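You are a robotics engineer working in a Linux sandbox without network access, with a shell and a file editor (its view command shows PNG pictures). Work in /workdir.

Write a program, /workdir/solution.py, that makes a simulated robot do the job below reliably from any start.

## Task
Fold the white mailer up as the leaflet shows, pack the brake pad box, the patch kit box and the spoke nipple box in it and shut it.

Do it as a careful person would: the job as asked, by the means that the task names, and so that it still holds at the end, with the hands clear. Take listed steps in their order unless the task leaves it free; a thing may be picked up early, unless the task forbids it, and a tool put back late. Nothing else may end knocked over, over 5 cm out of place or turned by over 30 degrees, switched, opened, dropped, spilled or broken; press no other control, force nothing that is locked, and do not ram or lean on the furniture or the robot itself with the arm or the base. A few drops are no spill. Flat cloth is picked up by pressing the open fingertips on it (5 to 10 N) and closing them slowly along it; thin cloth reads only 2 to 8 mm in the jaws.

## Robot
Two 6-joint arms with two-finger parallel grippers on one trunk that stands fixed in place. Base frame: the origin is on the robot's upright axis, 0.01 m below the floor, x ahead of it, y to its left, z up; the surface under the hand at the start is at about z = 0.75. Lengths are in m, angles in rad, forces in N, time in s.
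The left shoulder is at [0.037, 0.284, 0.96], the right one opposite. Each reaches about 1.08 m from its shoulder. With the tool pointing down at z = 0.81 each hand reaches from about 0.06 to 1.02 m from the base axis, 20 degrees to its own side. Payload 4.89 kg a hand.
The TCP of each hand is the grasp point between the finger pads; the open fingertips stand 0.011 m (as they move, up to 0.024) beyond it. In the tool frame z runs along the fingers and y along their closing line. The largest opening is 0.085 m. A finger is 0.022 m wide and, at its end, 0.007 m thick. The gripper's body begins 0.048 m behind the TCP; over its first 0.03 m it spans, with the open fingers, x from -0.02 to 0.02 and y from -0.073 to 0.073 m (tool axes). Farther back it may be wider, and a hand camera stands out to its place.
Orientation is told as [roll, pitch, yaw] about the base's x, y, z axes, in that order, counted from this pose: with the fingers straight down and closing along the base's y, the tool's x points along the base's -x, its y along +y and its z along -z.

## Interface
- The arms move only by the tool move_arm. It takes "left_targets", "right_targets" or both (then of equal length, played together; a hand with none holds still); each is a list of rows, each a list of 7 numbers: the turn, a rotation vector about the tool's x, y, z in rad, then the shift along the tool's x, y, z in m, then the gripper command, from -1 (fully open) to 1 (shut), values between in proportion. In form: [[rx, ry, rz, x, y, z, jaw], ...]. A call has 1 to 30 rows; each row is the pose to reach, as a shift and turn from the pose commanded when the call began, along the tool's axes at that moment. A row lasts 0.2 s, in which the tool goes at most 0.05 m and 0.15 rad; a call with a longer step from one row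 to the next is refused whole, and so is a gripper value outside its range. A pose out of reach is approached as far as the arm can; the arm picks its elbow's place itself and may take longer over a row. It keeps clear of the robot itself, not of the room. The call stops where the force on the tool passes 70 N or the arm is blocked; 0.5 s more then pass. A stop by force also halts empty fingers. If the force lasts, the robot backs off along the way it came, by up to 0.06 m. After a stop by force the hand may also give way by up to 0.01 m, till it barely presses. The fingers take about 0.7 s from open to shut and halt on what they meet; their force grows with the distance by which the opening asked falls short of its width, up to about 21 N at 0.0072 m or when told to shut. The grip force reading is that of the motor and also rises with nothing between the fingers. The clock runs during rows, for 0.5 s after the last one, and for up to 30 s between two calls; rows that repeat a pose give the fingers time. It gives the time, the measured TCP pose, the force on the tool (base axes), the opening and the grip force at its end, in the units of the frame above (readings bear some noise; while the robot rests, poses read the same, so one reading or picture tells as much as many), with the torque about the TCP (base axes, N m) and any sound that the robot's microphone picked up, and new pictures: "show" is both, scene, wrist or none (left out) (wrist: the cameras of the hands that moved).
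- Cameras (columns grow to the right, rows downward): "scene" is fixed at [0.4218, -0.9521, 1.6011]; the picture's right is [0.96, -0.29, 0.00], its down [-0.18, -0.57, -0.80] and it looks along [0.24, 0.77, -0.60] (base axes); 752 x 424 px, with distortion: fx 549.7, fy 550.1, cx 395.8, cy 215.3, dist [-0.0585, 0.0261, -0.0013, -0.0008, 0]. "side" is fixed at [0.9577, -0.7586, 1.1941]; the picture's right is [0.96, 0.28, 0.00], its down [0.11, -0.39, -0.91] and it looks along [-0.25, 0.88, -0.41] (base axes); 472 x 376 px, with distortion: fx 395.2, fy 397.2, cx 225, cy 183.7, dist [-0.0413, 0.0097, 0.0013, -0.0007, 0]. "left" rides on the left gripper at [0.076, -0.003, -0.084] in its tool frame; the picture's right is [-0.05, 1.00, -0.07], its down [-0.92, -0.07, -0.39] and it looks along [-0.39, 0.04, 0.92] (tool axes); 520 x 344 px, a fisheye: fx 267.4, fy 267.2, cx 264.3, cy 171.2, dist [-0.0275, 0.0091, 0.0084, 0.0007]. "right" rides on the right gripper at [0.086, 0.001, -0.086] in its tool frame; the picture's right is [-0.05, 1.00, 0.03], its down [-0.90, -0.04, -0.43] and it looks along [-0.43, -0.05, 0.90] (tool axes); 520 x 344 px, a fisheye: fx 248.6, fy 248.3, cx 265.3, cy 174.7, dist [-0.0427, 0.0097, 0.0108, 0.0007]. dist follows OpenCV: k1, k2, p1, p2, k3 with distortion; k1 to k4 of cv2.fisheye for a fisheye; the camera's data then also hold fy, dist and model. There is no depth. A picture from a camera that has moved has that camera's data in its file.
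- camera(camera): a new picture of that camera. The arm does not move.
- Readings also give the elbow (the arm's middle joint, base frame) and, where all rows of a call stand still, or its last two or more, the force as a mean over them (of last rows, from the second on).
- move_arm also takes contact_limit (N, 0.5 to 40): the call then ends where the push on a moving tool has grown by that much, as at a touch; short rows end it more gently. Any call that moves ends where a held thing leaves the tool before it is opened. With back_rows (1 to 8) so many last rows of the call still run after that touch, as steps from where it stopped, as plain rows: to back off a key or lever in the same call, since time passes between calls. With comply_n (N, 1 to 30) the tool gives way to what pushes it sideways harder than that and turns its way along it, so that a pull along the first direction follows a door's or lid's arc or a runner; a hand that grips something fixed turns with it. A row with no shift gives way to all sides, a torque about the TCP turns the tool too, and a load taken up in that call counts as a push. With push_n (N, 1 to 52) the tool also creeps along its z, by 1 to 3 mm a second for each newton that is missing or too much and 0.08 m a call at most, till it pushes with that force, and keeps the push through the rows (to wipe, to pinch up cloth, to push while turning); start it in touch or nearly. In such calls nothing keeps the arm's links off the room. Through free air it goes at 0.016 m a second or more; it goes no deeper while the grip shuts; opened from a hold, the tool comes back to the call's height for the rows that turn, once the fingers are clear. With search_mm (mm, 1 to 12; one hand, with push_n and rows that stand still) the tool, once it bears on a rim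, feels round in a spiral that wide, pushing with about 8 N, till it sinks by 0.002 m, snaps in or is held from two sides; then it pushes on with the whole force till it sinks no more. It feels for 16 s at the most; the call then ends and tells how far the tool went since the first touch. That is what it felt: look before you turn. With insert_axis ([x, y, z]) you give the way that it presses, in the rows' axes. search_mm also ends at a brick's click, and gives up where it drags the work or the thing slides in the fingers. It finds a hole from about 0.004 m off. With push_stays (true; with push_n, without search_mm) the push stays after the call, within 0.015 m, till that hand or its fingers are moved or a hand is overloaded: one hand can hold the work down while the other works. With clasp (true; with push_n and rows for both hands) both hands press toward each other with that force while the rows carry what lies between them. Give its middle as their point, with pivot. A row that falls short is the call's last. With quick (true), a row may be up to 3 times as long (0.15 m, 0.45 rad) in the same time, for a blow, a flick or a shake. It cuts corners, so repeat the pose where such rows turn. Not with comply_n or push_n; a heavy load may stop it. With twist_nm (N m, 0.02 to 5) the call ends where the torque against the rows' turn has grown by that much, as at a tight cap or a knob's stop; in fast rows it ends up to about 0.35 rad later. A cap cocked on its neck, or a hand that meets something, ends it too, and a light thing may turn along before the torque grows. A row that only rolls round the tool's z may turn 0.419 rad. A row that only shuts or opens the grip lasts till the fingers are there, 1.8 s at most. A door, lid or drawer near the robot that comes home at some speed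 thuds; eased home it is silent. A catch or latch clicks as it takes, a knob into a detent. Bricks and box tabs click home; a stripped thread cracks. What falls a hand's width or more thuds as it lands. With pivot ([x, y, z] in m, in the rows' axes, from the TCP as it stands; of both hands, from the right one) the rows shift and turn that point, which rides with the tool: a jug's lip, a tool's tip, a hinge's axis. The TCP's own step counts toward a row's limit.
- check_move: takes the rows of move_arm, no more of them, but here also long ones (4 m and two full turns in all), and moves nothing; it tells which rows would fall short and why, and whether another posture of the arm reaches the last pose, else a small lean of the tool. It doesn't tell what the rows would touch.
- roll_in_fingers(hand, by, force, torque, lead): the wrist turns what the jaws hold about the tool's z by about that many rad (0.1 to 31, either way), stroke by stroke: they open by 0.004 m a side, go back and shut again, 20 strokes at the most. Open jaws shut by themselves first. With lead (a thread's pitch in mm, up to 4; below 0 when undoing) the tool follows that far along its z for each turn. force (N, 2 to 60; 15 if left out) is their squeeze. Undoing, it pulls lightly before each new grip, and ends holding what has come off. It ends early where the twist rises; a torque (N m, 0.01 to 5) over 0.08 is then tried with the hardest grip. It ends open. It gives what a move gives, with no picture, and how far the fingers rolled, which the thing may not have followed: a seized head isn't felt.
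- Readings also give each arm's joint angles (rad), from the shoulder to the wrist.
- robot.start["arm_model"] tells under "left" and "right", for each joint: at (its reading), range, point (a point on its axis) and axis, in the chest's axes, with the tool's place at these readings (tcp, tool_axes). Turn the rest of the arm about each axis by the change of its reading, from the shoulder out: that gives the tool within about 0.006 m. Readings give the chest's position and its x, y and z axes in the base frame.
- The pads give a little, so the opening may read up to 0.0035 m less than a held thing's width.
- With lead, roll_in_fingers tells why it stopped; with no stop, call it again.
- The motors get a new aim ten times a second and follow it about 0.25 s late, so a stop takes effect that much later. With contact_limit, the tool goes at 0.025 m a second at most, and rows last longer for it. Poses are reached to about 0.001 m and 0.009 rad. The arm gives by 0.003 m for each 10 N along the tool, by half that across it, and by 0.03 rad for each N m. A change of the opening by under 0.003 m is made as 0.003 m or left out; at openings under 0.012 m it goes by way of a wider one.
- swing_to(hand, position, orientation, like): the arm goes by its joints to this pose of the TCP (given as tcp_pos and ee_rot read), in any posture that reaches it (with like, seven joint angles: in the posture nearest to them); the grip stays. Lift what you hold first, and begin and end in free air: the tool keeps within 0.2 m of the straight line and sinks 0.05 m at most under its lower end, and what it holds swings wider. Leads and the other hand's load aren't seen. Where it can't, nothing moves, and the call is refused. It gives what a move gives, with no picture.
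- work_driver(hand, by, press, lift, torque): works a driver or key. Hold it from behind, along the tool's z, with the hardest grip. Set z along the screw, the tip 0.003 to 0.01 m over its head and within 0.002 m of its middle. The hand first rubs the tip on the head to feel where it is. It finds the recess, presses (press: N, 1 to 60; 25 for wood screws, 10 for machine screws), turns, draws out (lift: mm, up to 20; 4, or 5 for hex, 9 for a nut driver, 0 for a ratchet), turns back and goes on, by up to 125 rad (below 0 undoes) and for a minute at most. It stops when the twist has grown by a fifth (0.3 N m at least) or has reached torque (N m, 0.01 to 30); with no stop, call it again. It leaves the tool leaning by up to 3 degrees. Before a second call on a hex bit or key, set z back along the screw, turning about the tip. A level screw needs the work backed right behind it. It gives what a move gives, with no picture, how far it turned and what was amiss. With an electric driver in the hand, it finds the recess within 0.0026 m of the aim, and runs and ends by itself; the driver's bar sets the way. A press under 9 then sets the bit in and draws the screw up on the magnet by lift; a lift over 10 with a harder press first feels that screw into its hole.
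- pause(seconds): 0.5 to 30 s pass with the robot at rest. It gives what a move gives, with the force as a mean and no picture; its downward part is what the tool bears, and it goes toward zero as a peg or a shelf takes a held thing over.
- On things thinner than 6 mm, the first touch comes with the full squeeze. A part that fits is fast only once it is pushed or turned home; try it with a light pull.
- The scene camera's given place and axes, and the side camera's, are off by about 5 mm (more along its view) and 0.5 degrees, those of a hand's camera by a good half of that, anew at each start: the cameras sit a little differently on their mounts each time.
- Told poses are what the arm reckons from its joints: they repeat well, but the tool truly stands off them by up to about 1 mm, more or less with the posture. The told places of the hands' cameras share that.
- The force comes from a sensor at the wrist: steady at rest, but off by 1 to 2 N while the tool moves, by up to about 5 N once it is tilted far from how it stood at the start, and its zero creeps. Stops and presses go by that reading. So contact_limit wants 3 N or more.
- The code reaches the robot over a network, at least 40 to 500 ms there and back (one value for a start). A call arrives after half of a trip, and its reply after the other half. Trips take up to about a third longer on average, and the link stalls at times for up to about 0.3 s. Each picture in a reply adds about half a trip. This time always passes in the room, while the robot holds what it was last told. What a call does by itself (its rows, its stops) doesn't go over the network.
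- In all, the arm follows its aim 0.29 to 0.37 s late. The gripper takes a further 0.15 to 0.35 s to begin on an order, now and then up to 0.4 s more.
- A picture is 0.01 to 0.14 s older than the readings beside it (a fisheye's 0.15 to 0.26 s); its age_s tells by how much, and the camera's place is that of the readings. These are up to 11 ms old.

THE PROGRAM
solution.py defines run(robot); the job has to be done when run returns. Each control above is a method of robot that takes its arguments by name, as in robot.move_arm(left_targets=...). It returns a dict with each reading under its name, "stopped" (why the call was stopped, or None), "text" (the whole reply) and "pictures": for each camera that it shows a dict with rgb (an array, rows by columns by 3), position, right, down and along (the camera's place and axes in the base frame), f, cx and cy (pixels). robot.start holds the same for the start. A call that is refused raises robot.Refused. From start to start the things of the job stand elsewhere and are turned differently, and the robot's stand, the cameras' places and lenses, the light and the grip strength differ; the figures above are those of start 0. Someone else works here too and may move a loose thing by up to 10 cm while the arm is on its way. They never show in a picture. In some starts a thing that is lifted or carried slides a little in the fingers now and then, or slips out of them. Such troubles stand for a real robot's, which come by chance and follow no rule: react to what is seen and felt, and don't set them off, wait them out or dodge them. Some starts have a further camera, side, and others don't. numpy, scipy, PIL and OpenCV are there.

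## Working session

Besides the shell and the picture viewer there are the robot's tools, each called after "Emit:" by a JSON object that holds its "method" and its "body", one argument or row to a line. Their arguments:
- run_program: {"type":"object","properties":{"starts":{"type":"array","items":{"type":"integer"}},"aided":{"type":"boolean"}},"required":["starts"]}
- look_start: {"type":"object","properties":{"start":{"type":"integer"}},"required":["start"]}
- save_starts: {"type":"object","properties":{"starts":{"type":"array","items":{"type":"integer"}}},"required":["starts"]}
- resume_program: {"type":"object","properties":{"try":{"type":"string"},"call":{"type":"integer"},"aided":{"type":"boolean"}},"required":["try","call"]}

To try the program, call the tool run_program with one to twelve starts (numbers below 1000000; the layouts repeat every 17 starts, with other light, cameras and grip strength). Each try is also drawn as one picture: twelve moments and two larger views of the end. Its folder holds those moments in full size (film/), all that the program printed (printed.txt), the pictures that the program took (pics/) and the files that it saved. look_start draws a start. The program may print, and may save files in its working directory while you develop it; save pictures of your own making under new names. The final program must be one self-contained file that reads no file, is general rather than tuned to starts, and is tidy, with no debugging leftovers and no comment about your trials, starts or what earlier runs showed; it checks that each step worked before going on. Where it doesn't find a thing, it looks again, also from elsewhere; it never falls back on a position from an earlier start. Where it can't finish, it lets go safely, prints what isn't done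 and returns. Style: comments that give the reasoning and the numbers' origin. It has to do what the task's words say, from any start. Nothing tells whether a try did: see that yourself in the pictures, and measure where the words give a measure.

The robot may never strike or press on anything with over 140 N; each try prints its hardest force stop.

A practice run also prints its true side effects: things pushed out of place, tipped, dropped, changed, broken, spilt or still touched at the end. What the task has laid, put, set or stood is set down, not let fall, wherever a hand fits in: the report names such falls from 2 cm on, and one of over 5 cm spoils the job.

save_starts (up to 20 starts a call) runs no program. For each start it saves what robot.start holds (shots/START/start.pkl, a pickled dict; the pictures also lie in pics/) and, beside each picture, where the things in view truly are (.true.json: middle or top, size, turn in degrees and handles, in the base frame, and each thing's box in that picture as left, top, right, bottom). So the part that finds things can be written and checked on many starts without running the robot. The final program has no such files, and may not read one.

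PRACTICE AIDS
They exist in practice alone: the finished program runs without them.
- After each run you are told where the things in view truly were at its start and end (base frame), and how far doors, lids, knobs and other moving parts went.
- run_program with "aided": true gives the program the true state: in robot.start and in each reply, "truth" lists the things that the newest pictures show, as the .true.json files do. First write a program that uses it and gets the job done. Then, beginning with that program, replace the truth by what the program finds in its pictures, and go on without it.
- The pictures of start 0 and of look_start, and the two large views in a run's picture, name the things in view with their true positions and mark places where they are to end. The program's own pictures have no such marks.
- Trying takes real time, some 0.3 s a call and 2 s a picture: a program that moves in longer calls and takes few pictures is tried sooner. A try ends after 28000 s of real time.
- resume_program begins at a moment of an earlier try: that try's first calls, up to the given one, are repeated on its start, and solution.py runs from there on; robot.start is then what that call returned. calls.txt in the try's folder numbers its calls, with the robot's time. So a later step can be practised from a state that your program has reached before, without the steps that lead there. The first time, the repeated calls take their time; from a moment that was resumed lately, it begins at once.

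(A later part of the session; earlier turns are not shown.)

Emit:
{"method": "run_program", "body": {
  "starts": [0,4,6,7,9,10,12,13],
  "aided": true
}}

```text
start 0: the program ran to its end; ended at 725 s after 353 calls; force stops 0; side effects: none; picture: runs/036_start0/film.png
truly, at the start (base frame, m): white mailer middle [0.609, 0.014, 0.751], turned -75.0 degrees; brake pad box middle [0.556, 0.347, 0.758], turned 41.0 degrees; white mailer inside top [0.613, 0.015, 0.753], turned -75.0 degrees; patch kit box middle [0.716, -0.285, 0.757], turned -100.0 degrees; spoke nipple box middle [0.855, -0.164, 0.758], turned -88.0 degrees; white mailer left wall top middle [0.568, 0.171, 0.751], turned to 0.0 degrees (shut 90.0, open 0.0); white mailer left inner wall middle [0.559, 0.205, 0.751], turned to 0.0 degrees (shut 90.0, open 0.0); white mailer left outer wall middle [0.577, 0.136, 0.751], turned to -0.0 degrees (shut 90.0, open 0.0); white mailer left back ear middle [0.665, 0.148, 0.751], turned to 0.0 degrees (shut 90.0, open 0.0); white mailer left front ear middle [0.495, 0.103, 0.751], turned to -0.0 degrees (shut 90.0, open 0.0); white mailer left lid wing middle [0.753, 0.162, 0.751], turned to 0.0 degrees (shut 90.0, open 0.0); white mailer back wall middle [0.695, 0.037, 0.751], turned to -0.0 degrees (shut 90.0, open 0.0); white mailer front wall middle [0.523, -0.008, 0.751], turned to -0.0 degrees (shut 90.0, open 0.0); white mailer right inner wall middle [0.659, -0.176, 0.751], turned to 0.0 degrees (shut 90.0, open 0.0); white mailer lid middle [0.78, 0.059, 0.751], turned to -0.0 degrees (shut 90.0, open 0.0); white mailer right wall top middle [0.65, -0.142, 0.751], turned to 0.0 degrees (shut 90.0, open 0.0)
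truly, at the end (base frame, m): white mailer middle [0.617, -0.005, 0.751], turned -92.0 degrees; brake pad box middle [0.628, 0.047, 0.761], turned -10.0 degrees; white mailer inside top [0.621, -0.005, 0.753], turned -92.0 degrees; patch kit box middle [0.633, -0.048, 0.76], turned -174.0 degrees; spoke nipple box middle [0.629, -0.001, 0.761], turned -179.0 degrees; white mailer right wall top middle [0.615, -0.095, 0.816], turned to 91.6 degrees (shut 90.0, open 0.0); white mailer left wall top middle [0.62, 0.086, 0.816], turned to 92.7 degrees (shut 90.0, open 0.0); white mailer right front ear middle [0.583, -0.094, 0.783], turned to 89.5 degrees (shut 90.0, open 0.0); white mailer right outer wall middle [0.614, -0.098, 0.784], turned to 89.6 degrees (shut 90.0, open 0.0); white mailer left front ear middle [0.589, 0.086, 0.783], turned to 89.5 degrees (shut 90.0, open 0.0); white mailer right lid wing middle [0.616, -0.087, 0.79], turned to 89.1 degrees (shut 90.0, open 0.0); white mailer left outer wall middle [0.62, 0.089, 0.784], turned to 89.6 degrees (shut 90.0, open 0.0); white mailer right inner wall middle [0.615, -0.091, 0.784], turned to 87.8 degrees (shut 90.0, open 0.0); white mailer left lid wing middle [0.621, 0.078, 0.79], turned to 89.1 degrees (shut 90.0, open 0.0); white mailer left inner wall middle [0.62, 0.082, 0.784], turned to 86.7 degrees (shut 90.0, open 0.0); white mailer right back ear middle [0.645, -0.096, 0.782], turned to 89.5 degrees (shut 90.0, open 0.0)
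truly, parts that move: white mailer left wall top turns from 90 (shut) to 0 (open) degrees: 0 at the start, 0 to 96.7 on the way, 92.7 at the end; white mailer left inner wall turns from 90 (shut) to 0 (open) degrees: 0 at the start, 0 to 100.3 on the way, 86.7 at the end; white mailer left outer wall turns from 90 (shut) to 0 (open) degrees: -0 at the start, -0 to 90.4 on the way, 89.6 at the end; white mailer left back ear turns from 90 (shut) to 0 (open) degrees: 0 at the start, -27.9 to 154.9 on the way, 89.5 at the end; white mailer left front ear turns from 90 (shut) to 0 (open) degrees: -0 at the start, -14.7 to 162.3 on the way, 89.5 at the end; white mailer left lid wing turns from 90 (shut) to 0 (open) degrees: 0 at the start, -1 to 164.3 on the way, 89.1 at the end; white mailer back wall turns from 90 (shut) to 0 (open) degrees: -0 at the start, -0 to 92.4 on the way, 91.1 at the end; white mailer front wall turns from 90 (shut) to 0 (open) degrees: -0 at the start, -0 to 143.4 on the way, 89.3 at the end
The mailer is folded, packed and shut.

start 4: the program ran to its end; ended at 767 s after 363 calls; force stops 0; side effects: none; picture: runs/036_start4/film.png
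truly, at the start (base frame, m): white mailer middle [0.434, -0.068, 0.742], turned -108.0 degrees; brake pad box middle [0.454, 0.364, 0.748], turned -168.0 degrees; white mailer inside top [0.438, -0.069, 0.743], turned -108.0 degrees; patch kit box middle [0.438, -0.323, 0.748], turned -99.0 degrees; spoke nipple box middle [0.579, -0.305, 0.749], turned -84.0 degrees; white mailer left back ear middle [0.553, 0.014, 0.742], turned to 0.0 degrees (shut 90.0, open 0.0); white mailer left inner wall middle [0.496, 0.119, 0.742], turned to 0.0 degrees (shut 90.0, open 0.0); white mailer left wall top middle [0.485, 0.086, 0.742], turned to 0.0 degrees (shut 90.0, open 0.0); white mailer left lid wing middle [0.635, -0.023, 0.742], turned to 0.0 degrees (shut 90.0, open 0.0); white mailer left outer wall middle [0.474, 0.052, 0.742], turned to -0.0 degrees (shut 90.0, open 0.0); white mailer right lid wing middle [0.568, -0.224, 0.742], turned to 0.0 degrees (shut 90.0, open 0.0); orange t-shirt middle [0.682, -0.563, 0.77], its own corners (two of the hem, then the upper outer ends) [[0.605, -0.542, 0.742], [0.671, -0.592, 0.745], [0.67, -0.649, 0.741], [0.628, -0.474, 0.741]], the middle of its top edge [0.781, -0.589, 0.749], 18% lying open; white mailer right back ear middle [0.481, -0.204, 0.742], turned to 0.0 degrees (shut 90.0, open 0.0); white mailer left front ear middle [0.387, 0.069, 0.742], turned to -0.0 degrees (shut 90.0, open 0.0); white mailer back wall middle [0.518, -0.096, 0.742], turned to -0.0 degrees (shut 90.0, open 0.0); white mailer lid middle [0.601, -0.123, 0.742], turned to -0.0 degrees (shut 90.0, open 0.0)
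truly, at the end (base frame, m): white mailer middle [0.527, 0.009, 0.742], turned -91.0 degrees; brake pad box middle [0.528, 0.066, 0.751], turned -176.0 degrees; white mailer inside top [0.531, 0.009, 0.743], turned -91.0 degrees; patch kit box middle [0.536, -0.031, 0.751], turned -175.0 degrees; spoke nipple box middle [0.532, 0.017, 0.752], turned -175.0 degrees; white mailer right wall top middle [0.525, -0.081, 0.807], turned to 93.2 degrees (shut 90.0, open 0.0); white mailer left wall top middle [0.529, 0.099, 0.807], turned to 92.8 degrees (shut 90.0, open 0.0); white mailer left front ear middle [0.497, 0.1, 0.773], turned to 89.5 degrees (shut 90.0, open 0.0); white mailer right front ear middle [0.493, -0.08, 0.773], turned to 89.5 degrees (shut 90.0, open 0.0); white mailer right outer wall middle [0.525, -0.084, 0.775], turned to 89.6 degrees (shut 90.0, open 0.0); white mailer left outer wall middle [0.529, 0.103, 0.775], turned to 89.6 degrees (shut 90.0, open 0.0); white mailer right lid wing middle [0.527, -0.073, 0.78], turned to 89.2 degrees (shut 90.0, open 0.0); white mailer left lid wing middle [0.53, 0.092, 0.78], turned to 89.1 degrees (shut 90.0, open 0.0); white mailer right inner wall middle [0.525, -0.077, 0.774], turned to 86.1 degrees (shut 90.0, open 0.0); white mailer left inner wall middle [0.529, 0.096, 0.775], turned to 86.6 degrees (shut 90.0, open 0.0); white mailer right back ear middle [0.556, -0.082, 0.773], turned to 89.5 degrees (shut 90.0, open 0.0)
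truly, parts that move: white mailer left back ear turns from 90 (shut) to 0 (open) degrees: 0 at the start, -37.7 to 155.9 on the way, 89.5 at the end; white mailer left inner wall turns from 90 (shut) to 0 (open) degrees: 0 at the start, 0 to 109.3 on the way, 86.6 at the end; white mailer left wall top turns from 90 (shut) to 0 (open) degrees: 0 at the start, -0.2 to 98.6 on the way, 92.8 at the end; white mailer left lid wing turns from 90 (shut) to 0 (open) degrees: 0 at the start, -0.3 to 165.1 on the way, 89.1 at the end; white mailer left outer wall turns from 90 (shut) to 0 (open) degrees: -0 at the start, -0.4 to 90.4 on the way, 89.6 at the end; white mailer right lid wing turns from 90 (shut) to 0 (open) degrees: 0 at the start, -0.1 to 163 on the way, 89.2 at the end; white mailer right back ear turns from 90 (shut) to 0 (open) degrees: 0 at the start, -37.7 to 154.4 on the way, 89.5 at the end; white mailer left front ear turns from 90 (shut) to 0 (open) degrees: -0 at the start, -21.4 to 167.9 on the way, 89.5 at the end
The mailer is folded, packed and shut.

start 6: the program ran to its end; ended at 1045 s after 410 calls; force stops 0; side effects: pad box broken; picture: runs/036_start6/film.png
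truly, at the start (base frame, m): white mailer middle [0.734, 0.07, 0.74], turned -107.0 degrees; brake pad box middle [0.689, 0.392, 0.747], turned -142.0 degrees; white mailer inside top [0.738, 0.069, 0.742], turned -107.0 degrees; patch kit box middle [0.754, -0.305, 0.747], turned -79.0 degrees; spoke nipple box middle [0.828, -0.284, 0.747], turned -69.0 degrees; white mailer front wall middle [0.649, 0.096, 0.74], turned to 0.0 degrees (shut 90.0, open 0.0); white mailer left front ear middle [0.684, 0.206, 0.74], turned to -0.0 degrees (shut 90.0, open 0.0); white mailer right front ear middle [0.617, -0.014, 0.74], turned to -0.0 degrees (shut 90.0, open 0.0); white mailer left outer wall middle [0.771, 0.191, 0.74], turned to -0.0 degrees (shut 90.0, open 0.0); white mailer left wall top middle [0.781, 0.225, 0.74], turned to 0.0 degrees (shut 90.0, open 0.0); white mailer right inner wall middle [0.677, -0.118, 0.74], turned to 0.0 degrees (shut 90.0, open 0.0); white mailer left inner wall middle [0.791, 0.259, 0.74], turned to 0.0 degrees (shut 90.0, open 0.0); white mailer right wall top middle [0.687, -0.085, 0.74], turned to 0.0 degrees (shut 90.0, open 0.0); white mailer right outer wall middle [0.698, -0.05, 0.74], turned to -0.0 degrees (shut 90.0, open 0.0); white mailer left back ear middle [0.852, 0.155, 0.74], turned to 0.0 degrees (shut 90.0, open 0.0); white mailer back wall middle [0.82, 0.045, 0.74], turned to -0.0 degrees (shut 90.0, open 0.0)
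truly, at the end (base frame, m): white mailer middle [0.752, 0.008, 0.74], turned -91.0 degrees; brake pad box middle [0.689, 0.392, 0.747], turned -143.0 degrees; white mailer inside top [0.756, 0.008, 0.742], turned -91.0 degrees; patch kit box middle [0.727, -0.358, 0.747], turned -79.0 degrees; spoke nipple box middle [0.828, -0.284, 0.747], turned -69.0 degrees; white mailer right lid wing middle [0.812, -0.099, 0.86], turned to -0.1 degrees (shut 90.0, open 0.0); white mailer left lid wing middle [0.816, 0.113, 0.86], turned to 0.4 degrees (shut 90.0, open 0.0); white mailer left wall top middle [0.754, 0.098, 0.806], turned to 88.5 degrees (shut 90.0, open 0.0); white mailer right wall top middle [0.751, -0.082, 0.806], turned to 88.4 degrees (shut 90.0, open 0.0); white mailer tuck flap middle [0.821, 0.007, 0.944], turned to -0.0 degrees (shut 90.0, open 0.0); white mailer left outer wall middle [0.754, 0.102, 0.773], turned to 89.6 degrees (shut 90.0, open 0.0); white mailer left front ear middle [0.722, 0.099, 0.772], turned to 89.5 degrees (shut 90.0, open 0.0); white mailer right outer wall middle [0.751, -0.086, 0.773], turned to 89.6 degrees (shut 90.0, open 0.0); white mailer right front ear middle [0.719, -0.082, 0.772], turned to 89.5 degrees (shut 90.0, open 0.0); white mailer left inner wall middle [0.754, 0.094, 0.774], turned to 90.9 degrees (shut 90.0, open 0.0); white mailer right inner wall middle [0.751, -0.078, 0.774], turned to 90.9 degrees (shut 90.0, open 0.0)
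truly, parts that move: white mailer front wall turns from 90 (shut) to 0 (open) degrees: 0 at the start, 0 to 144.1 on the way, 90 at the end; white mailer left front ear turns from 90 (shut) to 0 (open) degrees: -0 at the start, -17.2 to 161.2 on the way, 89.5 at the end; white mailer right front ear turns from 90 (shut) to 0 (open) degrees: -0 at the start, -17.2 to 158.6 on the way, 89.5 at the end; white mailer left outer wall turns from 90 (shut) to 0 (open) degrees: -0 at the start, -0.6 to 90.4 on the way, 89.6 at the end; white mailer left wall top turns from 90 (shut) to 0 (open) degrees: 0 at the start, -0.2 to 96.6 on the way, 88.5 at the end; white mailer right inner wall turns from 90 (shut) to 0 (open) degrees: 0 at the start, 0 to 97.8 on the way, 90.9 at the end; white mailer left inner wall turns from 90 (shut) to 0 (open) degrees: 0 at the start, 0 to 109.8 on the way, 90.9 at the end; white mailer right wall top turns from 90 (shut) to 0 (open) degrees: 0 at the start, 0 to 99.2 on the way, 88.4 at the end
Stopped, because packing the brake pad box didn't work. Not done: packing it, shutting it

start 7: the program ran to its end; ended at 771 s after 351 calls; force stops 3, the hardest at 88 N; side effects: none; picture: runs/036_start7/film.png
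truly, at the start (base frame, m): white mailer middle [0.395, -0.101, 0.744], turned -58.0 degrees; brake pad box middle [0.42, 0.211, 0.75], turned -86.0 degrees; white mailer inside top [0.398, -0.099, 0.745], turned -58.0 degrees; patch kit box middle [0.381, -0.386, 0.751], turned -85.0 degrees; spoke nipple box middle [0.473, -0.386, 0.75], turned -131.0 degrees; white mailer tuck flap middle [0.615, 0.037, 0.744], turned to -0.0 degrees (shut 90.0, open 0.0); white mailer lid middle [0.544, -0.008, 0.744], turned to -0.0 degrees (shut 90.0, open 0.0); white mailer left lid wing middle [0.488, 0.082, 0.744], turned to 0.0 degrees (shut 90.0, open 0.0); white mailer right lid wing middle [0.601, -0.098, 0.744], turned to 0.0 degrees (shut 90.0, open 0.0); white mailer back wall middle [0.47, -0.054, 0.744], turned to -0.0 degrees (shut 90.0, open 0.0); white mailer left back ear middle [0.408, 0.043, 0.744], turned to 0.0 degrees (shut 90.0, open 0.0); white mailer right inner wall middle [0.499, -0.268, 0.744], turned to 0.0 degrees (shut 90.0, open 0.0); white mailer right wall top middle [0.48, -0.238, 0.744], turned to 0.0 degrees (shut 90.0, open 0.0); white mailer right front ear middle [0.381, -0.245, 0.744], turned to -0.0 degrees (shut 90.0, open 0.0); white mailer right back ear middle [0.53, -0.152, 0.744], turned to 0.0 degrees (shut 90.0, open 0.0); white mailer right outer wall middle [0.461, -0.208, 0.744], turned to -0.0 degrees (shut 90.0, open 0.0)
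truly, at the end (base frame, m): white mailer middle [0.54, -0.068, 0.744], turned -89.0 degrees; brake pad box middle [0.546, -0.012, 0.753], turned -2.0 degrees; white mailer inside top [0.544, -0.068, 0.745], turned -89.0 degrees; patch kit box middle [0.545, -0.098, 0.754], turned -175.0 degrees; spoke nipple box middle [0.522, -0.052, 0.753], turned 178.0 degrees; white mailer right wall top middle [0.542, -0.158, 0.809], turned to 87.6 degrees (shut 90.0, open 0.0); white mailer right front ear middle [0.51, -0.158, 0.775], turned to 89.5 degrees (shut 90.0, open 0.0); white mailer right lid wing middle [0.606, -0.173, 0.863], turned to 0.5 degrees (shut 90.0, open 0.0); white mailer left lid wing middle [0.58, 0.015, 0.867], turned to 89.1 degrees (shut 90.0, open 0.0); white mailer right inner wall middle [0.542, -0.154, 0.777], turned to 91.8 degrees (shut 90.0, open 0.0); white mailer right outer wall middle [0.542, -0.161, 0.777], turned to 89.6 degrees (shut 90.0, open 0.0); white mailer front wall middle [0.483, -0.069, 0.776], turned to 89.2 degrees (shut 90.0, open 0.0); white mailer right back ear middle [0.573, -0.158, 0.775], turned to 89.5 degrees (shut 90.0, open 0.0); white mailer tuck flap middle [0.589, -0.067, 0.935], turned to 61.6 degrees (shut 90.0, open 0.0); white mailer lid middle [0.605, -0.067, 0.863], turned to -8.5 degrees (shut 90.0, open 0.0); white mailer left wall top middle [0.539, 0.022, 0.809], turned to 87.1 degrees (shut 90.0, open 0.0)
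truly, parts that move: white mailer tuck flap turns from 90 (shut) to 0 (open) degrees: -0 at the start, -0.1 to 118.4 on the way, 61.6 at the end; white mailer lid turns from 90 (shut) to 0 (open) degrees: -0 at the start, -57.2 to 11.4 on the way, -8.5 at the end; white mailer left lid wing turns from 90 (shut) to 0 (open) degrees: 0 at the start, -0.4 to 163.5 on the way, 89.1 at the end; white mailer right lid wing turns from 90 (shut) to 0 (open) degrees: 0 at the start, -0.3 to 4.6 on the way, 0.5 at the end; white mailer back wall turns from 90 (shut) to 0 (open) degrees: -0 at the start, -0 to 92.4 on the way, 90.2 at the end; white mailer left back ear turns from 90 (shut) to 0 (open) degrees: 0 at the start, -27.3 to 154.6 on the way, 89.5 at the end; white mailer right inner wall turns from 90 (shut) to 0 (open) degrees: 0 at the start, 0 to 109.7 on the way, 91.8 at the end; white mailer right wall top turns from 90 (shut) to 0 (open) degrees: 0 at the start, 0 to 98.6 on the way, 87.6 at the end
Stopped, because the left arm met something on its way. Not done: shutting it

start 9: the program ran to its end; ended at 476 s after 204 calls; force stops 0; side effects: none; picture: runs/036_start9/film.png
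truly, at the start (base frame, m): white mailer middle [0.372, -0.033, 0.742], turned -94.0 degrees; brake pad box middle [0.349, 0.379, 0.749], turned 102.0 degrees; white mailer inside top [0.376, -0.033, 0.744], turned -94.0 degrees; patch kit box middle [0.448, -0.253, 0.749], turned -88.0 degrees; spoke nipple box middle [0.556, -0.275, 0.749], turned -67.0 degrees; white mailer left lid wing middle [0.556, 0.059, 0.742], turned to 0.0 degrees (shut 90.0, open 0.0); white mailer left back ear middle [0.468, 0.075, 0.742], turned to 0.0 degrees (shut 90.0, open 0.0); white mailer left inner wall middle [0.387, 0.164, 0.742], turned to 0.0 degrees (shut 90.0, open 0.0); white mailer left wall top middle [0.385, 0.129, 0.742], turned to 0.0 degrees (shut 90.0, open 0.0); orange t-shirt middle [0.665, -0.503, 0.771], its own corners (two of the hem, then the upper outer ends) [[0.586, -0.488, 0.743], [0.656, -0.532, 0.746], [0.659, -0.589, 0.742], [0.603, -0.418, 0.742]], the middle of its top edge [0.765, -0.52, 0.75], 18% lying open; white mailer left outer wall middle [0.382, 0.093, 0.742], turned to -0.0 degrees (shut 90.0, open 0.0); white mailer right lid wing middle [0.54, -0.152, 0.742], turned to 0.0 degrees (shut 90.0, open 0.0); mailer leaflet middle [0.816, 0.109, 0.874], turned -100.0 degrees; white mailer lid middle [0.548, -0.047, 0.742], turned to -0.0 degrees (shut 90.0, open 0.0); white mailer back wall middle [0.461, -0.04, 0.742], turned to -0.0 degrees (shut 90.0, open 0.0); white mailer right back ear middle [0.45, -0.154, 0.742], turned to 0.0 degrees (shut 90.0, open 0.0)
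truly, at the end (base frame, m): white mailer middle [0.514, 0.045, 0.742], turned -90.0 degrees; brake pad box middle [0.349, 0.379, 0.749], turned 102.0 degrees; white mailer inside top [0.518, 0.045, 0.744], turned -90.0 degrees; patch kit box middle [0.467, -0.253, 0.749], turned -116.0 degrees; spoke nipple box middle [0.556, -0.275, 0.749], turned -67.0 degrees; white mailer right front ear middle [0.481, -0.044, 0.774], turned to 90.8 degrees (shut 90.0, open 0.0); white mailer right inner wall middle [0.513, -0.128, 0.809], turned to 1.2 degrees (shut 90.0, open 0.0); white mailer right wall top middle [0.513, -0.102, 0.785], turned to 3.0 degrees (shut 90.0, open 0.0); white mailer right lid wing middle [0.582, -0.062, 0.862], turned to 0.1 degrees (shut 90.0, open 0.0); white mailer right outer wall middle [0.513, -0.074, 0.763], turned to 38.2 degrees (shut 90.0, open 0.0); white mailer right back ear middle [0.547, -0.047, 0.775], turned to 86.8 degrees (shut 90.0, open 0.0); white mailer front wall middle [0.457, 0.045, 0.775], turned to 88.3 degrees (shut 90.0, open 0.0); white mailer lid middle [0.582, 0.044, 0.862], turned to -4.6 degrees (shut 90.0, open 0.0); white mailer tuck flap middle [0.594, 0.044, 0.945], turned to -0.0 degrees (shut 90.0, open 0.0); white mailer back wall middle [0.573, 0.045, 0.775], turned to 86.4 degrees (shut 90.0, open 0.0); white mailer left front ear middle [0.482, 0.135, 0.774], turned to 89.0 degrees (shut 90.0, open 0.0)
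truly, parts that move: white mailer left lid wing turns from 90 (shut) to 0 (open) degrees: 0 at the start, 0 to 1.1 on the way, 1.1 at the end; white mailer left back ear turns from 90 (shut) to 0 (open) degrees: 0 at the start, -32.4 to 155.8 on the way, 86.4 at the end; white mailer left inner wall turns from 90 (shut) to 0 (open) degrees: 0 at the start, 0 to 87.3 on the way, 49.2 at the end; white mailer left wall top turns from 90 (shut) to 0 (open) degrees: 0 at the start, -0.2 to 99.1 on the way, 55.9 at the end; white mailer left outer wall turns from 90 (shut) to 0 (open) degrees: -0 at the start, -0.4 to 90.3 on the way, 42.6 at the end; white mailer right lid wing turns from 90 (shut) to 0 (open) degrees: 0 at the start, -0.2 to 5.1 on the way, 0.1 at the end; white mailer lid turns from 90 (shut) to 0 (open) degrees: -0 at the start, -57.8 to 12.9 on the way, -4.6 at the end; white mailer back wall turns from 90 (shut) to 0 (open) degrees: -0 at the start, -0 to 91.1 on the way, 86.4 at the end
Stopped, because rolling the left wall in didn't work. Not done: folding it, packing it, shutting it

start 10: the program ran to its end; ended at 659 s after 295 calls; force stops 0; side effects: none; picture: runs/036_start10/film.png
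truly, at the start (base frame, m): white mailer middle [0.377, 0.022, 0.742], turned -54.0 degrees; brake pad box middle [0.361, 0.431, 0.749], turned -29.0 degrees; white mailer inside top [0.38, 0.024, 0.744], turned -54.0 degrees; patch kit box middle [0.435, -0.257, 0.749], turned -90.0 degrees; spoke nipple box middle [0.528, -0.222, 0.749], turned -95.0 degrees; white mailer tuck flap middle [0.588, 0.174, 0.742], turned to -0.0 degrees (shut 90.0, open 0.0); white mailer left lid wing middle [0.458, 0.211, 0.742], turned to 0.0 degrees (shut 90.0, open 0.0); white mailer lid middle [0.52, 0.125, 0.742], turned to -0.0 degrees (shut 90.0, open 0.0); orange t-shirt middle [0.664, -0.486, 0.771], its own corners (two of the hem, then the upper outer ends) [[0.586, -0.468, 0.742], [0.654, -0.515, 0.745], [0.655, -0.572, 0.742], [0.606, -0.399, 0.742]], the middle of its top edge [0.763, -0.507, 0.75], 18% lying open; white mailer left back ear middle [0.381, 0.167, 0.742], turned to 0.0 degrees (shut 90.0, open 0.0); white mailer back wall middle [0.449, 0.074, 0.742], turned to -0.0 degrees (shut 90.0, open 0.0); white mailer right lid wing middle [0.582, 0.04, 0.742], turned to 0.0 degrees (shut 90.0, open 0.0); white mailer right inner wall middle [0.492, -0.138, 0.742], turned to 0.0 degrees (shut 90.0, open 0.0); white mailer right wall top middle [0.472, -0.109, 0.742], turned to 0.0 degrees (shut 90.0, open 0.0); white mailer right back ear middle [0.515, -0.02, 0.742], turned to 0.0 degrees (shut 90.0, open 0.0); mailer leaflet middle [0.832, 0.045, 0.873], turned -102.0 degrees
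truly, at the end (base frame, m): white mailer middle [0.527, 0.066, 0.742], turned -89.0 degrees; brake pad box middle [0.526, 0.118, 0.752], turned 2.0 degrees; white mailer inside top [0.531, 0.066, 0.744], turned -89.0 degrees; patch kit box middle [0.53, 0.012, 0.752], turned -179.0 degrees; spoke nipple box middle [0.528, -0.222, 0.749], turned -95.0 degrees; white mailer left lid wing middle [0.589, 0.173, 0.862], turned to 1.1 degrees (shut 90.0, open 0.0); white mailer right lid wing middle [0.593, -0.039, 0.862], turned to -0.0 degrees (shut 90.0, open 0.0); white mailer left wall top middle [0.526, 0.156, 0.807], turned to 90.5 degrees (shut 90.0, open 0.0); white mailer right wall top middle [0.528, -0.024, 0.807], turned to 92.9 degrees (shut 90.0, open 0.0); white mailer tuck flap middle [0.602, 0.067, 0.945], turned to -0.0 degrees (shut 90.0, open 0.0); white mailer left outer wall middle [0.526, 0.16, 0.775], turned to 89.6 degrees (shut 90.0, open 0.0); white mailer left front ear middle [0.494, 0.156, 0.773], turned to 89.5 degrees (shut 90.0, open 0.0); white mailer right outer wall middle [0.529, -0.027, 0.775], turned to 89.6 degrees (shut 90.0, open 0.0); white mailer right front ear middle [0.497, -0.024, 0.773], turned to 89.5 degrees (shut 90.0, open 0.0); white mailer left inner wall middle [0.526, 0.153, 0.775], turned to 88.9 degrees (shut 90.0, open 0.0); white mailer right inner wall middle [0.528, -0.02, 0.775], turned to 86.4 degrees (shut 90.0, open 0.0)
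truly, parts that move: white mailer tuck flap turns from 90 (shut) to 0 (open) degrees: -0 at the start, -0 to -0 on the way, -0 at the end; white mailer left lid wing turns from 90 (shut) to 0 (open) degrees: 0 at the start, -0.7 to 5.3 on the way, 1.1 at the end; white mailer lid turns from 90 (shut) to 0 (open) degrees: -0 at the start, -58.7 to 12.8 on the way, -6.8 at the end; white mailer left back ear turns from 90 (shut) to 0 (open) degrees: 0 at the start, -30.9 to 158.2 on the way, 89.5 at the end; white mailer back wall turns from 90 (shut) to 0 (open) degrees: -0 at the start, -0 to 92.4 on the way, 89.4 at the end; white mailer right lid wing turns from 90 (shut) to 0 (open) degrees: 0 at the start, 0 to 0 on the way, -0 at the end; white mailer right inner wall turns from 90 (shut) to 0 (open) degrees: 0 at the start, 0 to 104.8 on the way, 86.4 at the end; white mailer right wall top turns from 90 (shut) to 0 (open) degrees: 0 at the start, -0.2 to 99.2 on the way, 92.9 at the end
Stopped, because the patch kit box can't be found. Not done: packing it, shutting it

start 12: the program ran to its end; ended at 806 s after 362 calls; force stops 0; side effects: patch box broken; picture: runs/036_start12/film.png
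truly, at the start (base frame, m): white mailer middle [0.605, -0.047, 0.75], turned -55.0 degrees; brake pad box middle [0.591, 0.289, 0.756], turned -69.0 degrees; white mailer inside top [0.608, -0.045, 0.752], turned -55.0 degrees; patch kit box middle [0.621, -0.3, 0.757], turned -94.0 degrees; spoke nipple box middle [0.767, -0.333, 0.757], turned -90.0 degrees; white mailer left inner wall middle [0.492, 0.115, 0.75], turned to 0.0 degrees (shut 90.0, open 0.0); white mailer left wall top middle [0.512, 0.086, 0.75], turned to 0.0 degrees (shut 90.0, open 0.0); white mailer left back ear middle [0.611, 0.097, 0.75], turned to 0.0 degrees (shut 90.0, open 0.0); white mailer left outer wall middle [0.533, 0.056, 0.75], turned to -0.0 degrees (shut 90.0, open 0.0); white mailer left lid wing middle [0.689, 0.141, 0.75], turned to 0.0 degrees (shut 90.0, open 0.0); white mailer right inner wall middle [0.717, -0.209, 0.75], turned to 0.0 degrees (shut 90.0, open 0.0); white mailer right front ear middle [0.598, -0.192, 0.75], turned to -0.0 degrees (shut 90.0, open 0.0); white mailer left front ear middle [0.467, -0.003, 0.75], turned to -0.0 degrees (shut 90.0, open 0.0); white mailer right wall top middle [0.697, -0.18, 0.75], turned to 0.0 degrees (shut 90.0, open 0.0); white mailer right outer wall middle [0.676, -0.151, 0.75], turned to -0.0 degrees (shut 90.0, open 0.0); white mailer back wall middle [0.678, 0.004, 0.75], turned to -0.0 degrees (shut 90.0, open 0.0)
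truly, at the end (base frame, m): white mailer middle [0.614, -0.005, 0.75], turned -90.0 degrees; brake pad box middle [0.614, 0.038, 0.759], turned 9.0 degrees; white mailer inside top [0.618, -0.005, 0.752], turned -90.0 degrees; patch kit box middle [0.619, -0.059, 0.76], turned 156.0 degrees; spoke nipple box middle [0.628, -0.013, 0.76], turned 168.0 degrees; white mailer left wall top middle [0.613, 0.085, 0.816], turned to 87.5 degrees (shut 90.0, open 0.0); white mailer right wall top middle [0.614, -0.095, 0.816], turned to 87.6 degrees (shut 90.0, open 0.0); white mailer left front ear middle [0.581, 0.085, 0.782], turned to 89.5 degrees (shut 90.0, open 0.0); white mailer right front ear middle [0.582, -0.096, 0.782], turned to 89.5 degrees (shut 90.0, open 0.0); white mailer left outer wall middle [0.613, 0.088, 0.783], turned to 89.6 degrees (shut 90.0, open 0.0); white mailer right outer wall middle [0.614, -0.099, 0.783], turned to 89.6 degrees (shut 90.0, open 0.0); white mailer left lid wing middle [0.614, 0.077, 0.789], turned to 89.1 degrees (shut 90.0, open 0.0); white mailer right lid wing middle [0.615, -0.088, 0.789], turned to 89.1 degrees (shut 90.0, open 0.0); white mailer left inner wall middle [0.613, 0.081, 0.784], turned to 91.8 degrees (shut 90.0, open 0.0); white mailer right inner wall middle [0.614, -0.092, 0.784], turned to 91.7 degrees (shut 90.0, open 0.0); white mailer left back ear middle [0.644, 0.085, 0.781], turned to 89.5 degrees (shut 90.0, open 0.0)
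truly, parts that move: white mailer left inner wall turns from 90 (shut) to 0 (open) degrees: 0 at the start, 0 to 100.9 on the way, 91.8 at the end; white mailer left wall top turns from 90 (shut) to 0 (open) degrees: 0 at the start, 0 to 97.4 on the way, 87.5 at the end; white mailer left back ear turns from 90 (shut) to 0 (open) degrees: 0 at the start, -27.9 to 156.7 on the way, 89.5 at the end; white mailer left outer wall turns from 90 (shut) to 0 (open) degrees: -0 at the start, -0 to 90.3 on the way, 89.6 at the end; white mailer left lid wing turns from 90 (shut) to 0 (open) degrees: 0 at the start, -1 to 162.8 on the way, 89.1 at the end; white mailer right inner wall turns from 90 (shut) to 0 (open) degrees: 0 at the start, 0 to 100.3 on the way, 91.7 at the end; white mailer right front ear turns from 90 (shut) to 0 (open) degrees: -0 at the start, -16.7 to 160.6 on the way, 89.5 at the end; white mailer left front ear turns from 90 (shut) to 0 (open) degrees: -0 at the start, -16.7 to 160.1 on the way, 89.5 at the end
The mailer is folded, packed and shut.

start 13: the program ran to its end; ended at 866 s after 414 calls; force stops 0; side effects: none; picture: runs/036_start13/film.png
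truly, at the start (base frame, m): white mailer middle [0.432, 0.057, 0.732], turned -105.0 degrees; brake pad box middle [0.389, 0.396, 0.739], turned -99.0 degrees; white mailer inside top [0.436, 0.056, 0.733], turned -105.0 degrees; patch kit box middle [0.492, -0.264, 0.738], turned -90.0 degrees; spoke nipple box middle [0.619, -0.265, 0.739], turned -56.0 degrees; white mailer left wall top middle [0.474, 0.214, 0.732], turned to 0.0 degrees (shut 90.0, open 0.0); white mailer left inner wall middle [0.483, 0.248, 0.732], turned to 0.0 degrees (shut 90.0, open 0.0); white mailer left outer wall middle [0.465, 0.179, 0.732], turned to -0.0 degrees (shut 90.0, open 0.0); white mailer left back ear middle [0.546, 0.146, 0.732], turned to 0.0 degrees (shut 90.0, open 0.0); white mailer left lid wing middle [0.63, 0.115, 0.732], turned to 0.0 degrees (shut 90.0, open 0.0); white mailer left front ear middle [0.377, 0.191, 0.732], turned to -0.0 degrees (shut 90.0, open 0.0); white mailer back wall middle [0.519, 0.034, 0.732], turned to -0.0 degrees (shut 90.0, open 0.0); white mailer right lid wing middle [0.576, -0.09, 0.732], turned to 0.0 degrees (shut 90.0, open 0.0); white mailer lid middle [0.603, 0.012, 0.732], turned to -0.0 degrees (shut 90.0, open 0.0); white mailer front wall middle [0.347, 0.08, 0.732], turned to 0.0 degrees (shut 90.0, open 0.0); white mailer right back ear middle [0.488, -0.076, 0.732], turned to 0.0 degrees (shut 90.0, open 0.0)
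truly, at the end (base frame, m): white mailer middle [0.522, 0.037, 0.732], turned -89.0 degrees; brake pad box middle [0.523, 0.094, 0.742], turned 1.0 degrees; white mailer inside top [0.526, 0.037, 0.733], turned -89.0 degrees; patch kit box middle [0.526, -0.018, 0.741], turned -179.0 degrees; spoke nipple box middle [0.526, 0.037, 0.742], turned 1.0 degrees; white mailer left wall top middle [0.52, 0.127, 0.797], turned to 92.8 degrees (shut 90.0, open 0.0); white mailer right wall top middle [0.524, -0.053, 0.797], turned to 93.1 degrees (shut 90.0, open 0.0); white mailer right front ear middle [0.492, -0.054, 0.763], turned to 89.5 degrees (shut 90.0, open 0.0); white mailer left front ear middle [0.488, 0.127, 0.763], turned to 89.5 degrees (shut 90.0, open 0.0); white mailer left outer wall middle [0.52, 0.131, 0.764], turned to 89.6 degrees (shut 90.0, open 0.0); white mailer right outer wall middle [0.524, -0.056, 0.764], turned to 89.6 degrees (shut 90.0, open 0.0); white mailer left lid wing middle [0.521, 0.12, 0.77], turned to 89.1 degrees (shut 90.0, open 0.0); white mailer right lid wing middle [0.525, -0.045, 0.77], turned to 89.1 degrees (shut 90.0, open 0.0); white mailer left inner wall middle [0.52, 0.124, 0.764], turned to 86.6 degrees (shut 90.0, open 0.0); white mailer right inner wall middle [0.524, -0.049, 0.764], turned to 86.2 degrees (shut 90.0, open 0.0); white mailer left back ear middle [0.551, 0.128, 0.762], turned to 89.5 degrees (shut 90.0, open 0.0)
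truly, parts that move: white mailer left wall top turns from 90 (shut) to 0 (open) degrees: 0 at the start, 0 to 99 on the way, 92.8 at the end; white mailer left inner wall turns from 90 (shut) to 0 (open) degrees: 0 at the start, 0 to 100.1 on the way, 86.6 at the end; white mailer left outer wall turns from 90 (shut) to 0 (open) degrees: -0 at the start, -0 to 90.4 on the way, 89.6 at the end; white mailer left back ear turns from 90 (shut) to 0 (open) degrees: 0 at the start, -31 to 156.5 on the way, 89.5 at the end; white mailer left lid wing turns from 90 (shut) to 0 (open) degrees: 0 at the start, -1.1 to 164.7 on the way, 89.1 at the end; white mailer left front ear turns from 90 (shut) to 0 (open) degrees: -0 at the start, -21.3 to 162 on the way, 89.5 at the end; white mailer back wall turns from 90 (shut) to 0 (open) degrees: -0 at the start, -0 to 92.4 on the way, 91.1 at the end; white mailer right lid wing turns from 90 (shut) to 0 (open) degrees: 0 at the start, 0 to 163 on the way, 89.1 at the end
The mailer is folded, packed and shut.
```

```bash
cd /workdir; grep -c VISIONFAIL runs/036_*/log.txt | tr '\n' ' '; echo; grep -n -m1 "pick:" runs/036_start6/log.txt | cut -c1-20; grep -E "pick|squeeze|place|release|SPOT|shove|crack" runs/036_start6/log.txt | sed 's/  */ /g; s/\[ /[/g; s/|[0-9]*\]/]/' | cut -c1-170 | head -50
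```

```text
runs/036_start0/log.txt:0 runs/036_start10/log.txt:0 runs/036_start12/log.txt:0 runs/036_start13/log.txt:0 runs/036_start4/log.txt:0 runs/036_start6/log.txt:0 runs/036_start7/log.txt:1 runs/036_start9/log.txt:0 
219:[232|638] pick:1
 SPOT 100 brake [-142. 296. 53.4 85.2 42.2] ERR[0.9 -0.9 0.4 -0.8 -0.8]
 SPOT 100 patch NONE true [100.8 -359.5 -63.9]
 SPOT 100 spoke NONE true [166.8 -320. -53.9]
 SPOT 104 patch [101.6 -359.4 -64.4 70.2 41.3] ERR[0.8 -0.1 -0.5 -0.8 -0.7]
 SPOT 104 spoke [167.2 -321.1 -54.2 55.3 39.7] ERR[0.2 -1.2 -0.3 -0.7 -0.3]
[232] pick:1115 l[-70.9 382.6 99.5] F[0.2 0.4 0.1] g55.2/0 
 SPOT 233 brake [-72. 382.9 39.1 84.4 41.9] ERR[0.7 -0.3 -0.2 -1.6 -1.1]
[235] pick:1115 l[-71.7 382.8 32.2] F[0.4 0.6 0. ] g55.2/0 
 SPOT 236 brake [-72.2 383.4 39.1 84.5 42. ] ERR[0.5 0.2 -0.3 -1.5 -1. ]
[238] pick:1118 l[-72.3 383.4 4.1] F[0.5 0.5 0.2] g55.2/0 
[239] squeeze:1100 l[-72. 383.6 3.9] F[0.5 0.4 0. ] g43.1/0 
[240] squeeze:1100 l[-72.1 383.6 3.8] F[0.4 0.3 -0.1] g42.8/1 
[241] squeeze:1100 l[-72.3 382.7 4.4] F[0.7 0.5 -0.1] g41.8/0 crack 
[242] squeeze:1100 l[-72.2 382.7 4.2] F[0.5 0.5 -0.4] g40.0/0 
[243] squeeze:1100 l[-72.2 382.7 4.1] F[0.5 0.5 -0.3] g38.7/0 
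[244] squeeze:1100 l[-72.2 382.7 3.9] F[0.5 0.6 -0.3] g37.5/0 
[245] release:1151 l[-72.4 382.6 3.9] F[0.4 0.6 0. ] g44.3/0 
[246] release:1153 l[-72.5 382.5 98. ] F[0.3 0.2 -0.9] g44.3/0 
 SPOT 247 brake [-72. 382.2 38.5 84.4 35.4] ERR[0.6 -1. 0.1 -1.6 -7.6] VISIONOFF
[250] pick:1115 l[-71.6 382.5 99.6] F[-0. 0.4 -0.5] g49.6/0 
 SPOT 251 brake [-72.2 382.2 38.6 84.3 35.2] ERR[0.5 -1. 0.2 -1.7 -7.8] VISIONOFF
[253] pick:1115 l[-72.4 381.3 32.2] F[0.1 0.7 0.2] g49.6/0 
 SPOT 254 brake [-72.2 382.8 38.6 84.6 35.3] ERR[0.5 -0.4 0.2 -1.4 -7.7] VISIONOFF
[256] pick:1118 l[-72.2 383.6 4.2] F[0.3 -0.2 -0.2] g49.6/0 
[257] squeeze:1100 l[-71.9 383.7 4. ] F[0.3 0.3 -0.2] g36.3/0 
[258] squeeze:1100 l[-71.8 383.4 4.8] F[-0. 0.4 -0.5] g36.0/2 
[259] squeeze:1100 l[-71.8 383.4 4.7] F[0.2 0.5 0. ] g34.7/0 
[260] squeeze:1100 l[-71.8 383.4 4.6] F[0.2 0.4 0. ] g33.5/0 
[261] squeeze:1100 l[-71.8 383.4 4.5] F[-0. 0.2 -0.2] g32.9/0 
[262] squeeze:1100 l[-71.8 383.4 4.4] F[0.2 0.4 -0.3] g31.9/0 
[263] release:1151 l[-71.9 383.3 5.2] F[-0.1 0.4 0. ] g38.7/0 
[264] release:1153 l[-72. 383.7 98.3] F[-0.1 0.5 -0.3] g38.7/0 
 SPOT 265 brake NONE true [-72.7 383.2 38.4]
 SPOT 269 brake NONE true [-72.7 383.2 38.4]
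 SPOT 273 brake NONE true [-72.7 383.2 38.4]
 SPOT 277 brake [-70.4 377. 38.7 82.9 40.5] ERR[2.1 -6.2 0.4 -3.1 -2.5] VISIONOFF
[281] pick:1115 l[-70.6 377. 99.1] F[0.2 0.2 -0.2] g53.6/0 
 SPOT 282 brake NONE true [-72.7 383.2 38.4]
[283] release:1151 l[-70.7 376.7 99.3] F[-0.1 0.4 0. ] g61.7/0 
[284] release:1153 l[-70.7 376.7 99.4] F[0.2 0.2 -0.2] g61.7/0 
 SPOT 285 brake NONE true [-72.7 383.2 38.4]
 SPOT 289 brake NONE true [-72.7 383.2 38.4]
 SPOT 293 brake NONE true [-72.7 383.2 38.4]
 SPOT 297 brake [-70.4 376.9 38.6 82.6 40.5] ERR[2.1 -6.3 0.3 -3.4 -2.5] VISIONOFF
[301] pick:1115 l[-70.1 377.3 100.1] F[-0.2 0.5 0. ] g54.9/0 
 SPOT 302 brake NONE true [-72.7 383.2 38.4]
[303] release:1151 l[-70.3 377.1 99.7] F[-0.3 0.1 0.2] g62.0/0 
[304] release:1153 l[-70.3 377.1 99.8] F[-0.2 0.3 0.1] g62.0/0 
 SPOT 305 brake NONE true [-72.7 383.2 38.4]
 SPOT 309 brake NONE true [-72.7 383.2 38.4]
```

```bash
cd /workdir && grep -E "pick|squeeze|place|release|SPOT|shove|crack|inspect" runs/036_start12/log.txt | sed 's/  */ /g; s/\[ /[/g; s/|[0-9]*\]/]/' | cut -c1-150 | head -70
```

```text
 SPOT 79 brake [165.9 291.3 78.3 79.6 38.7] ERR[-0.3 -0.5 0.1 0.6 -1.3]
 SPOT 79 patch [-126. -217.2 53.8 65.1 39.2] ERR[0.5 3. 0.7 -2.9 -1.8]
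 SPOT 79 spoke [-24.1 -325. 55.6 49.9 38.3] ERR[-1.4 0.8 -1.5 -3.1 -0.7]
[208] pick:1115 l[-21. 295.4 99.8] F[0.5 -0.5 0.2] g52.4/0 
 SPOT 209 brake [-20.4 296.3 -68.7 77.6 39.2] ERR[-0.4 0.5 0.1 -1.4 -0.8]
[211] pick:1115 l[-20.4 296.1 31.9] F[1. -0.4 0.9] g52.4/0 
 SPOT 212 brake [-20.1 296.4 -68.8 77.4 38.8] ERR[-0.2 0.7 -0. -1.6 -1.2]
[214] pick:1118 l[-20.3 296.3 4.7] F[0.6 -0.2 0.4] g52.4/0 
[215] squeeze:1100 l[-20.4 297.1 4.7] F[0.8 -0.4 -0.8] g39.5/1 
[216] squeeze:1100 l[-20.4 297.2 4.7] F[1.1 -0.5 -0.2] g39.5/4 
[217] place:1138 l[3.3 0.2 90.4] F[0.6 0.1 -0.9] g39.5/4 brake=[4 0 93]0/0 
[218] place:1142 l[2.9 47. 94.8] F[1.3 -0.8 -0.3] g39.5/4 brake=[4 46 97]0/20 
[219] place:1143 l[3.4 47.7 13.9] F[1.3 -0.2 1.3] g39.2/4 brake=[4 47 17]0/20 TOUCH
[220] release:1151 l[3.3 47.3 14.3] F[1.5 -0.1 2.5] g45.9/0 brake=[4 49 10]0/0 
[221] release:1153 l[3.2 47.3 98. ] F[1. -0.1 0.2] g45.9/0 
[222] inspect:1071 l[0. 0. 150.1] F[0.9 -0.2 -0.2] g85.1/0 
 LOOK 223 inspect:1073 0s q0.36 d[1.8 -0.9 -0.1] ERR[0.2 -0.1 0. ] lT:89/93 lI:90/86 rT:89/93 rI:89/86
 SPOT 223 brake [2.1 49.8 0.5 78. 38.5] ERR[-0.1 0. 0.1 -1. -1.5]
[227] pick:1115 r[11.5 -289.5 99.7] F[0.1 0.1 0.4] g53.5/0 
 SPOT 228 patch [12.1 -295. 88.3 67. 40.1] ERR[0.7 0.2 -0. -1. -0.9]
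[230] pick:1115 r[12.2 -295.1 32.3] F[0.1 0.2 1. ] g53.5/0 
 SPOT 231 patch [11.8 -294.9 88.1 67.1 40.2] ERR[0.5 0.3 -0.3 -0.9 -0.8]
[233] pick:1118 r[12.3 -294.8 4.2] F[0.4 0.1 1.1] g53.5/0 
[234] squeeze:1100 r[12. -294.6 4.5] F[0.5 -0.7 0.5] g41.7/0 
[235] squeeze:1100 r[12. -294.6 4.3] F[0.3 -0.7 0.2] g40.9/2 
[236] squeeze:1100 r[11.9 -294.7 4.7] F[0.3 -0.9 0.8] g39.5/0 crack 
[237] squeeze:1100 r[11.9 -294.6 4.7] F[0.3 -0.6 0.7] g38.9/0 
[238] squeeze:1100 r[12. -294.5 4.5] F[0.3 -0.6 0.8] g36.7/0 
[239] squeeze:1100 r[11.9 -294.5 4.4] F[0.2 -0.7 0.8] g36.4/2 
[240] squeeze:1100 r[12. -294.5 4.4] F[0.2 -0.8 0.7] g36.1/6 
[241] place:1138 r[2.8 0.2 90.2] F[0. -1.3 -0.3] g36.1/5 patch=[3 0 94]0/0 
[242] place:1142 r[3.3 -48.2 94.8] F[-0.9 0.2 1.2] g36.1/6 patch=[3 -47 98]0/19 
[243] place:1143 r[3.2 -47.6 13.3] F[-0.9 -0.3 1.4] g36.1/5 patch=[3 -46 17]0/19 
[244] release:1151 r[3.2 -47.3 13.7] F[-0.7 -0.6 2.6] g42.8/0 patch=[3 -49 11]0/0 
[245] release:1153 r[2.6 -48.2 98.3] F[-0.6 0.4 1.5] g42.8/0 Lid=-6 
[246] inspect:1071 r[0.6 0.1 149.7] F[0.2 0.1 0.7] g85.1/0 
 LOOK 247 inspect:1073 0s q0.39 d[-0.2 -0. 0.1] ERR[-0. -0.2 -0. ] lT:89/93 lI:90/86 rT:89/93 rI:89/86
 SPOT 247 patch NONE true [3. -49.2 0.3]
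 SPOT 251 patch NONE true [3. -49.2 0.3]
 SPOT 255 patch NONE true [3. -49.2 0.3]
 SPOT 259 patch NONE true [3. -49.2 0.3]
 SPOT 263 patch [7.8 -49.4 0.3 75.9 35.8] ERR[4.8 -0.3 0. 7.9 -5.2] VISIONOFF
[268] pick:1115 r[156.2 -324.7 100.5] F[-0.3 -0.8 0.7] g52.4/0 
 SPOT 269 spoke [157.3 -323.6 -89.7 52.4 38.3] ERR[-0. 0.8 -0. -0.6 -0.7]
[271] pick:1115 r[156.9 -323.4 32.3] F[0.3 0.7 0.4] g52.4/0 
 SPOT 272 spoke [157.3 -323.6 -89.8 52.5 38.2] ERR[-0. 0.8 -0.1 -0.5 -0.8]
[274] pick:1118 r[157.3 -323.1 4.7] F[0.2 -0.3 0.5] g52.4/0 
[275] squeeze:1100 r[157.2 -323. 4.5] F[-0.1 -0.5 0.5] g39.2/0 
[276] squeeze:1100 r[157.2 -323. 5.1] F[-0.4 -0.4 0. ] g38.9/2 
[277] squeeze:1100 r[157.2 -322.9 5.1] F[0.5 -0.1 0.5] g38.4/4 
[278] place:1138 r[2.5 0.4 89.8] F[0.1 -0.7 0.9] g38.4/5 spoke=[2 0 92]0/0 
[279] place:1142 r[3.7 0.4 87.8] F[0.1 -1.2 0.2] g38.4/5 spoke=[3 0 90]0/1 
[280] place:1143 r[3.8 0.2 13.5] F[-1.5 -0.7 3.7] g38.4/5 spoke=[3 0 16]0/0 TOUCH
[281] release:1151 r[3.4 -0. 13.6] F[0.3 -0.5 1.5] g44.0/0 patch=[4 -52 11]0/0 spoke=[3 0 11]0/0 
[282] release:1153 r[3.9 0. 98. ] F[-0.3 -0.8 0.7] g44.0/0 
[283] inspect:1071 r[-0.3 0.4 150.4] F[-0.1 -0.7 0.3] g85.1/0 
 LOOK 284 inspect:1073 0s q0.41 d[0.5 -0.5 0. ] ERR[0.1 -0.3 -0.1] lT:89/93 lI:90/86 rT:90/93 rI:89/86
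 SPOT 284 spoke [2.1 -0.2 -0.1 52.2 37.9] ERR[-0.1 -0.4 -0.3 -0.8 -1.1]
```

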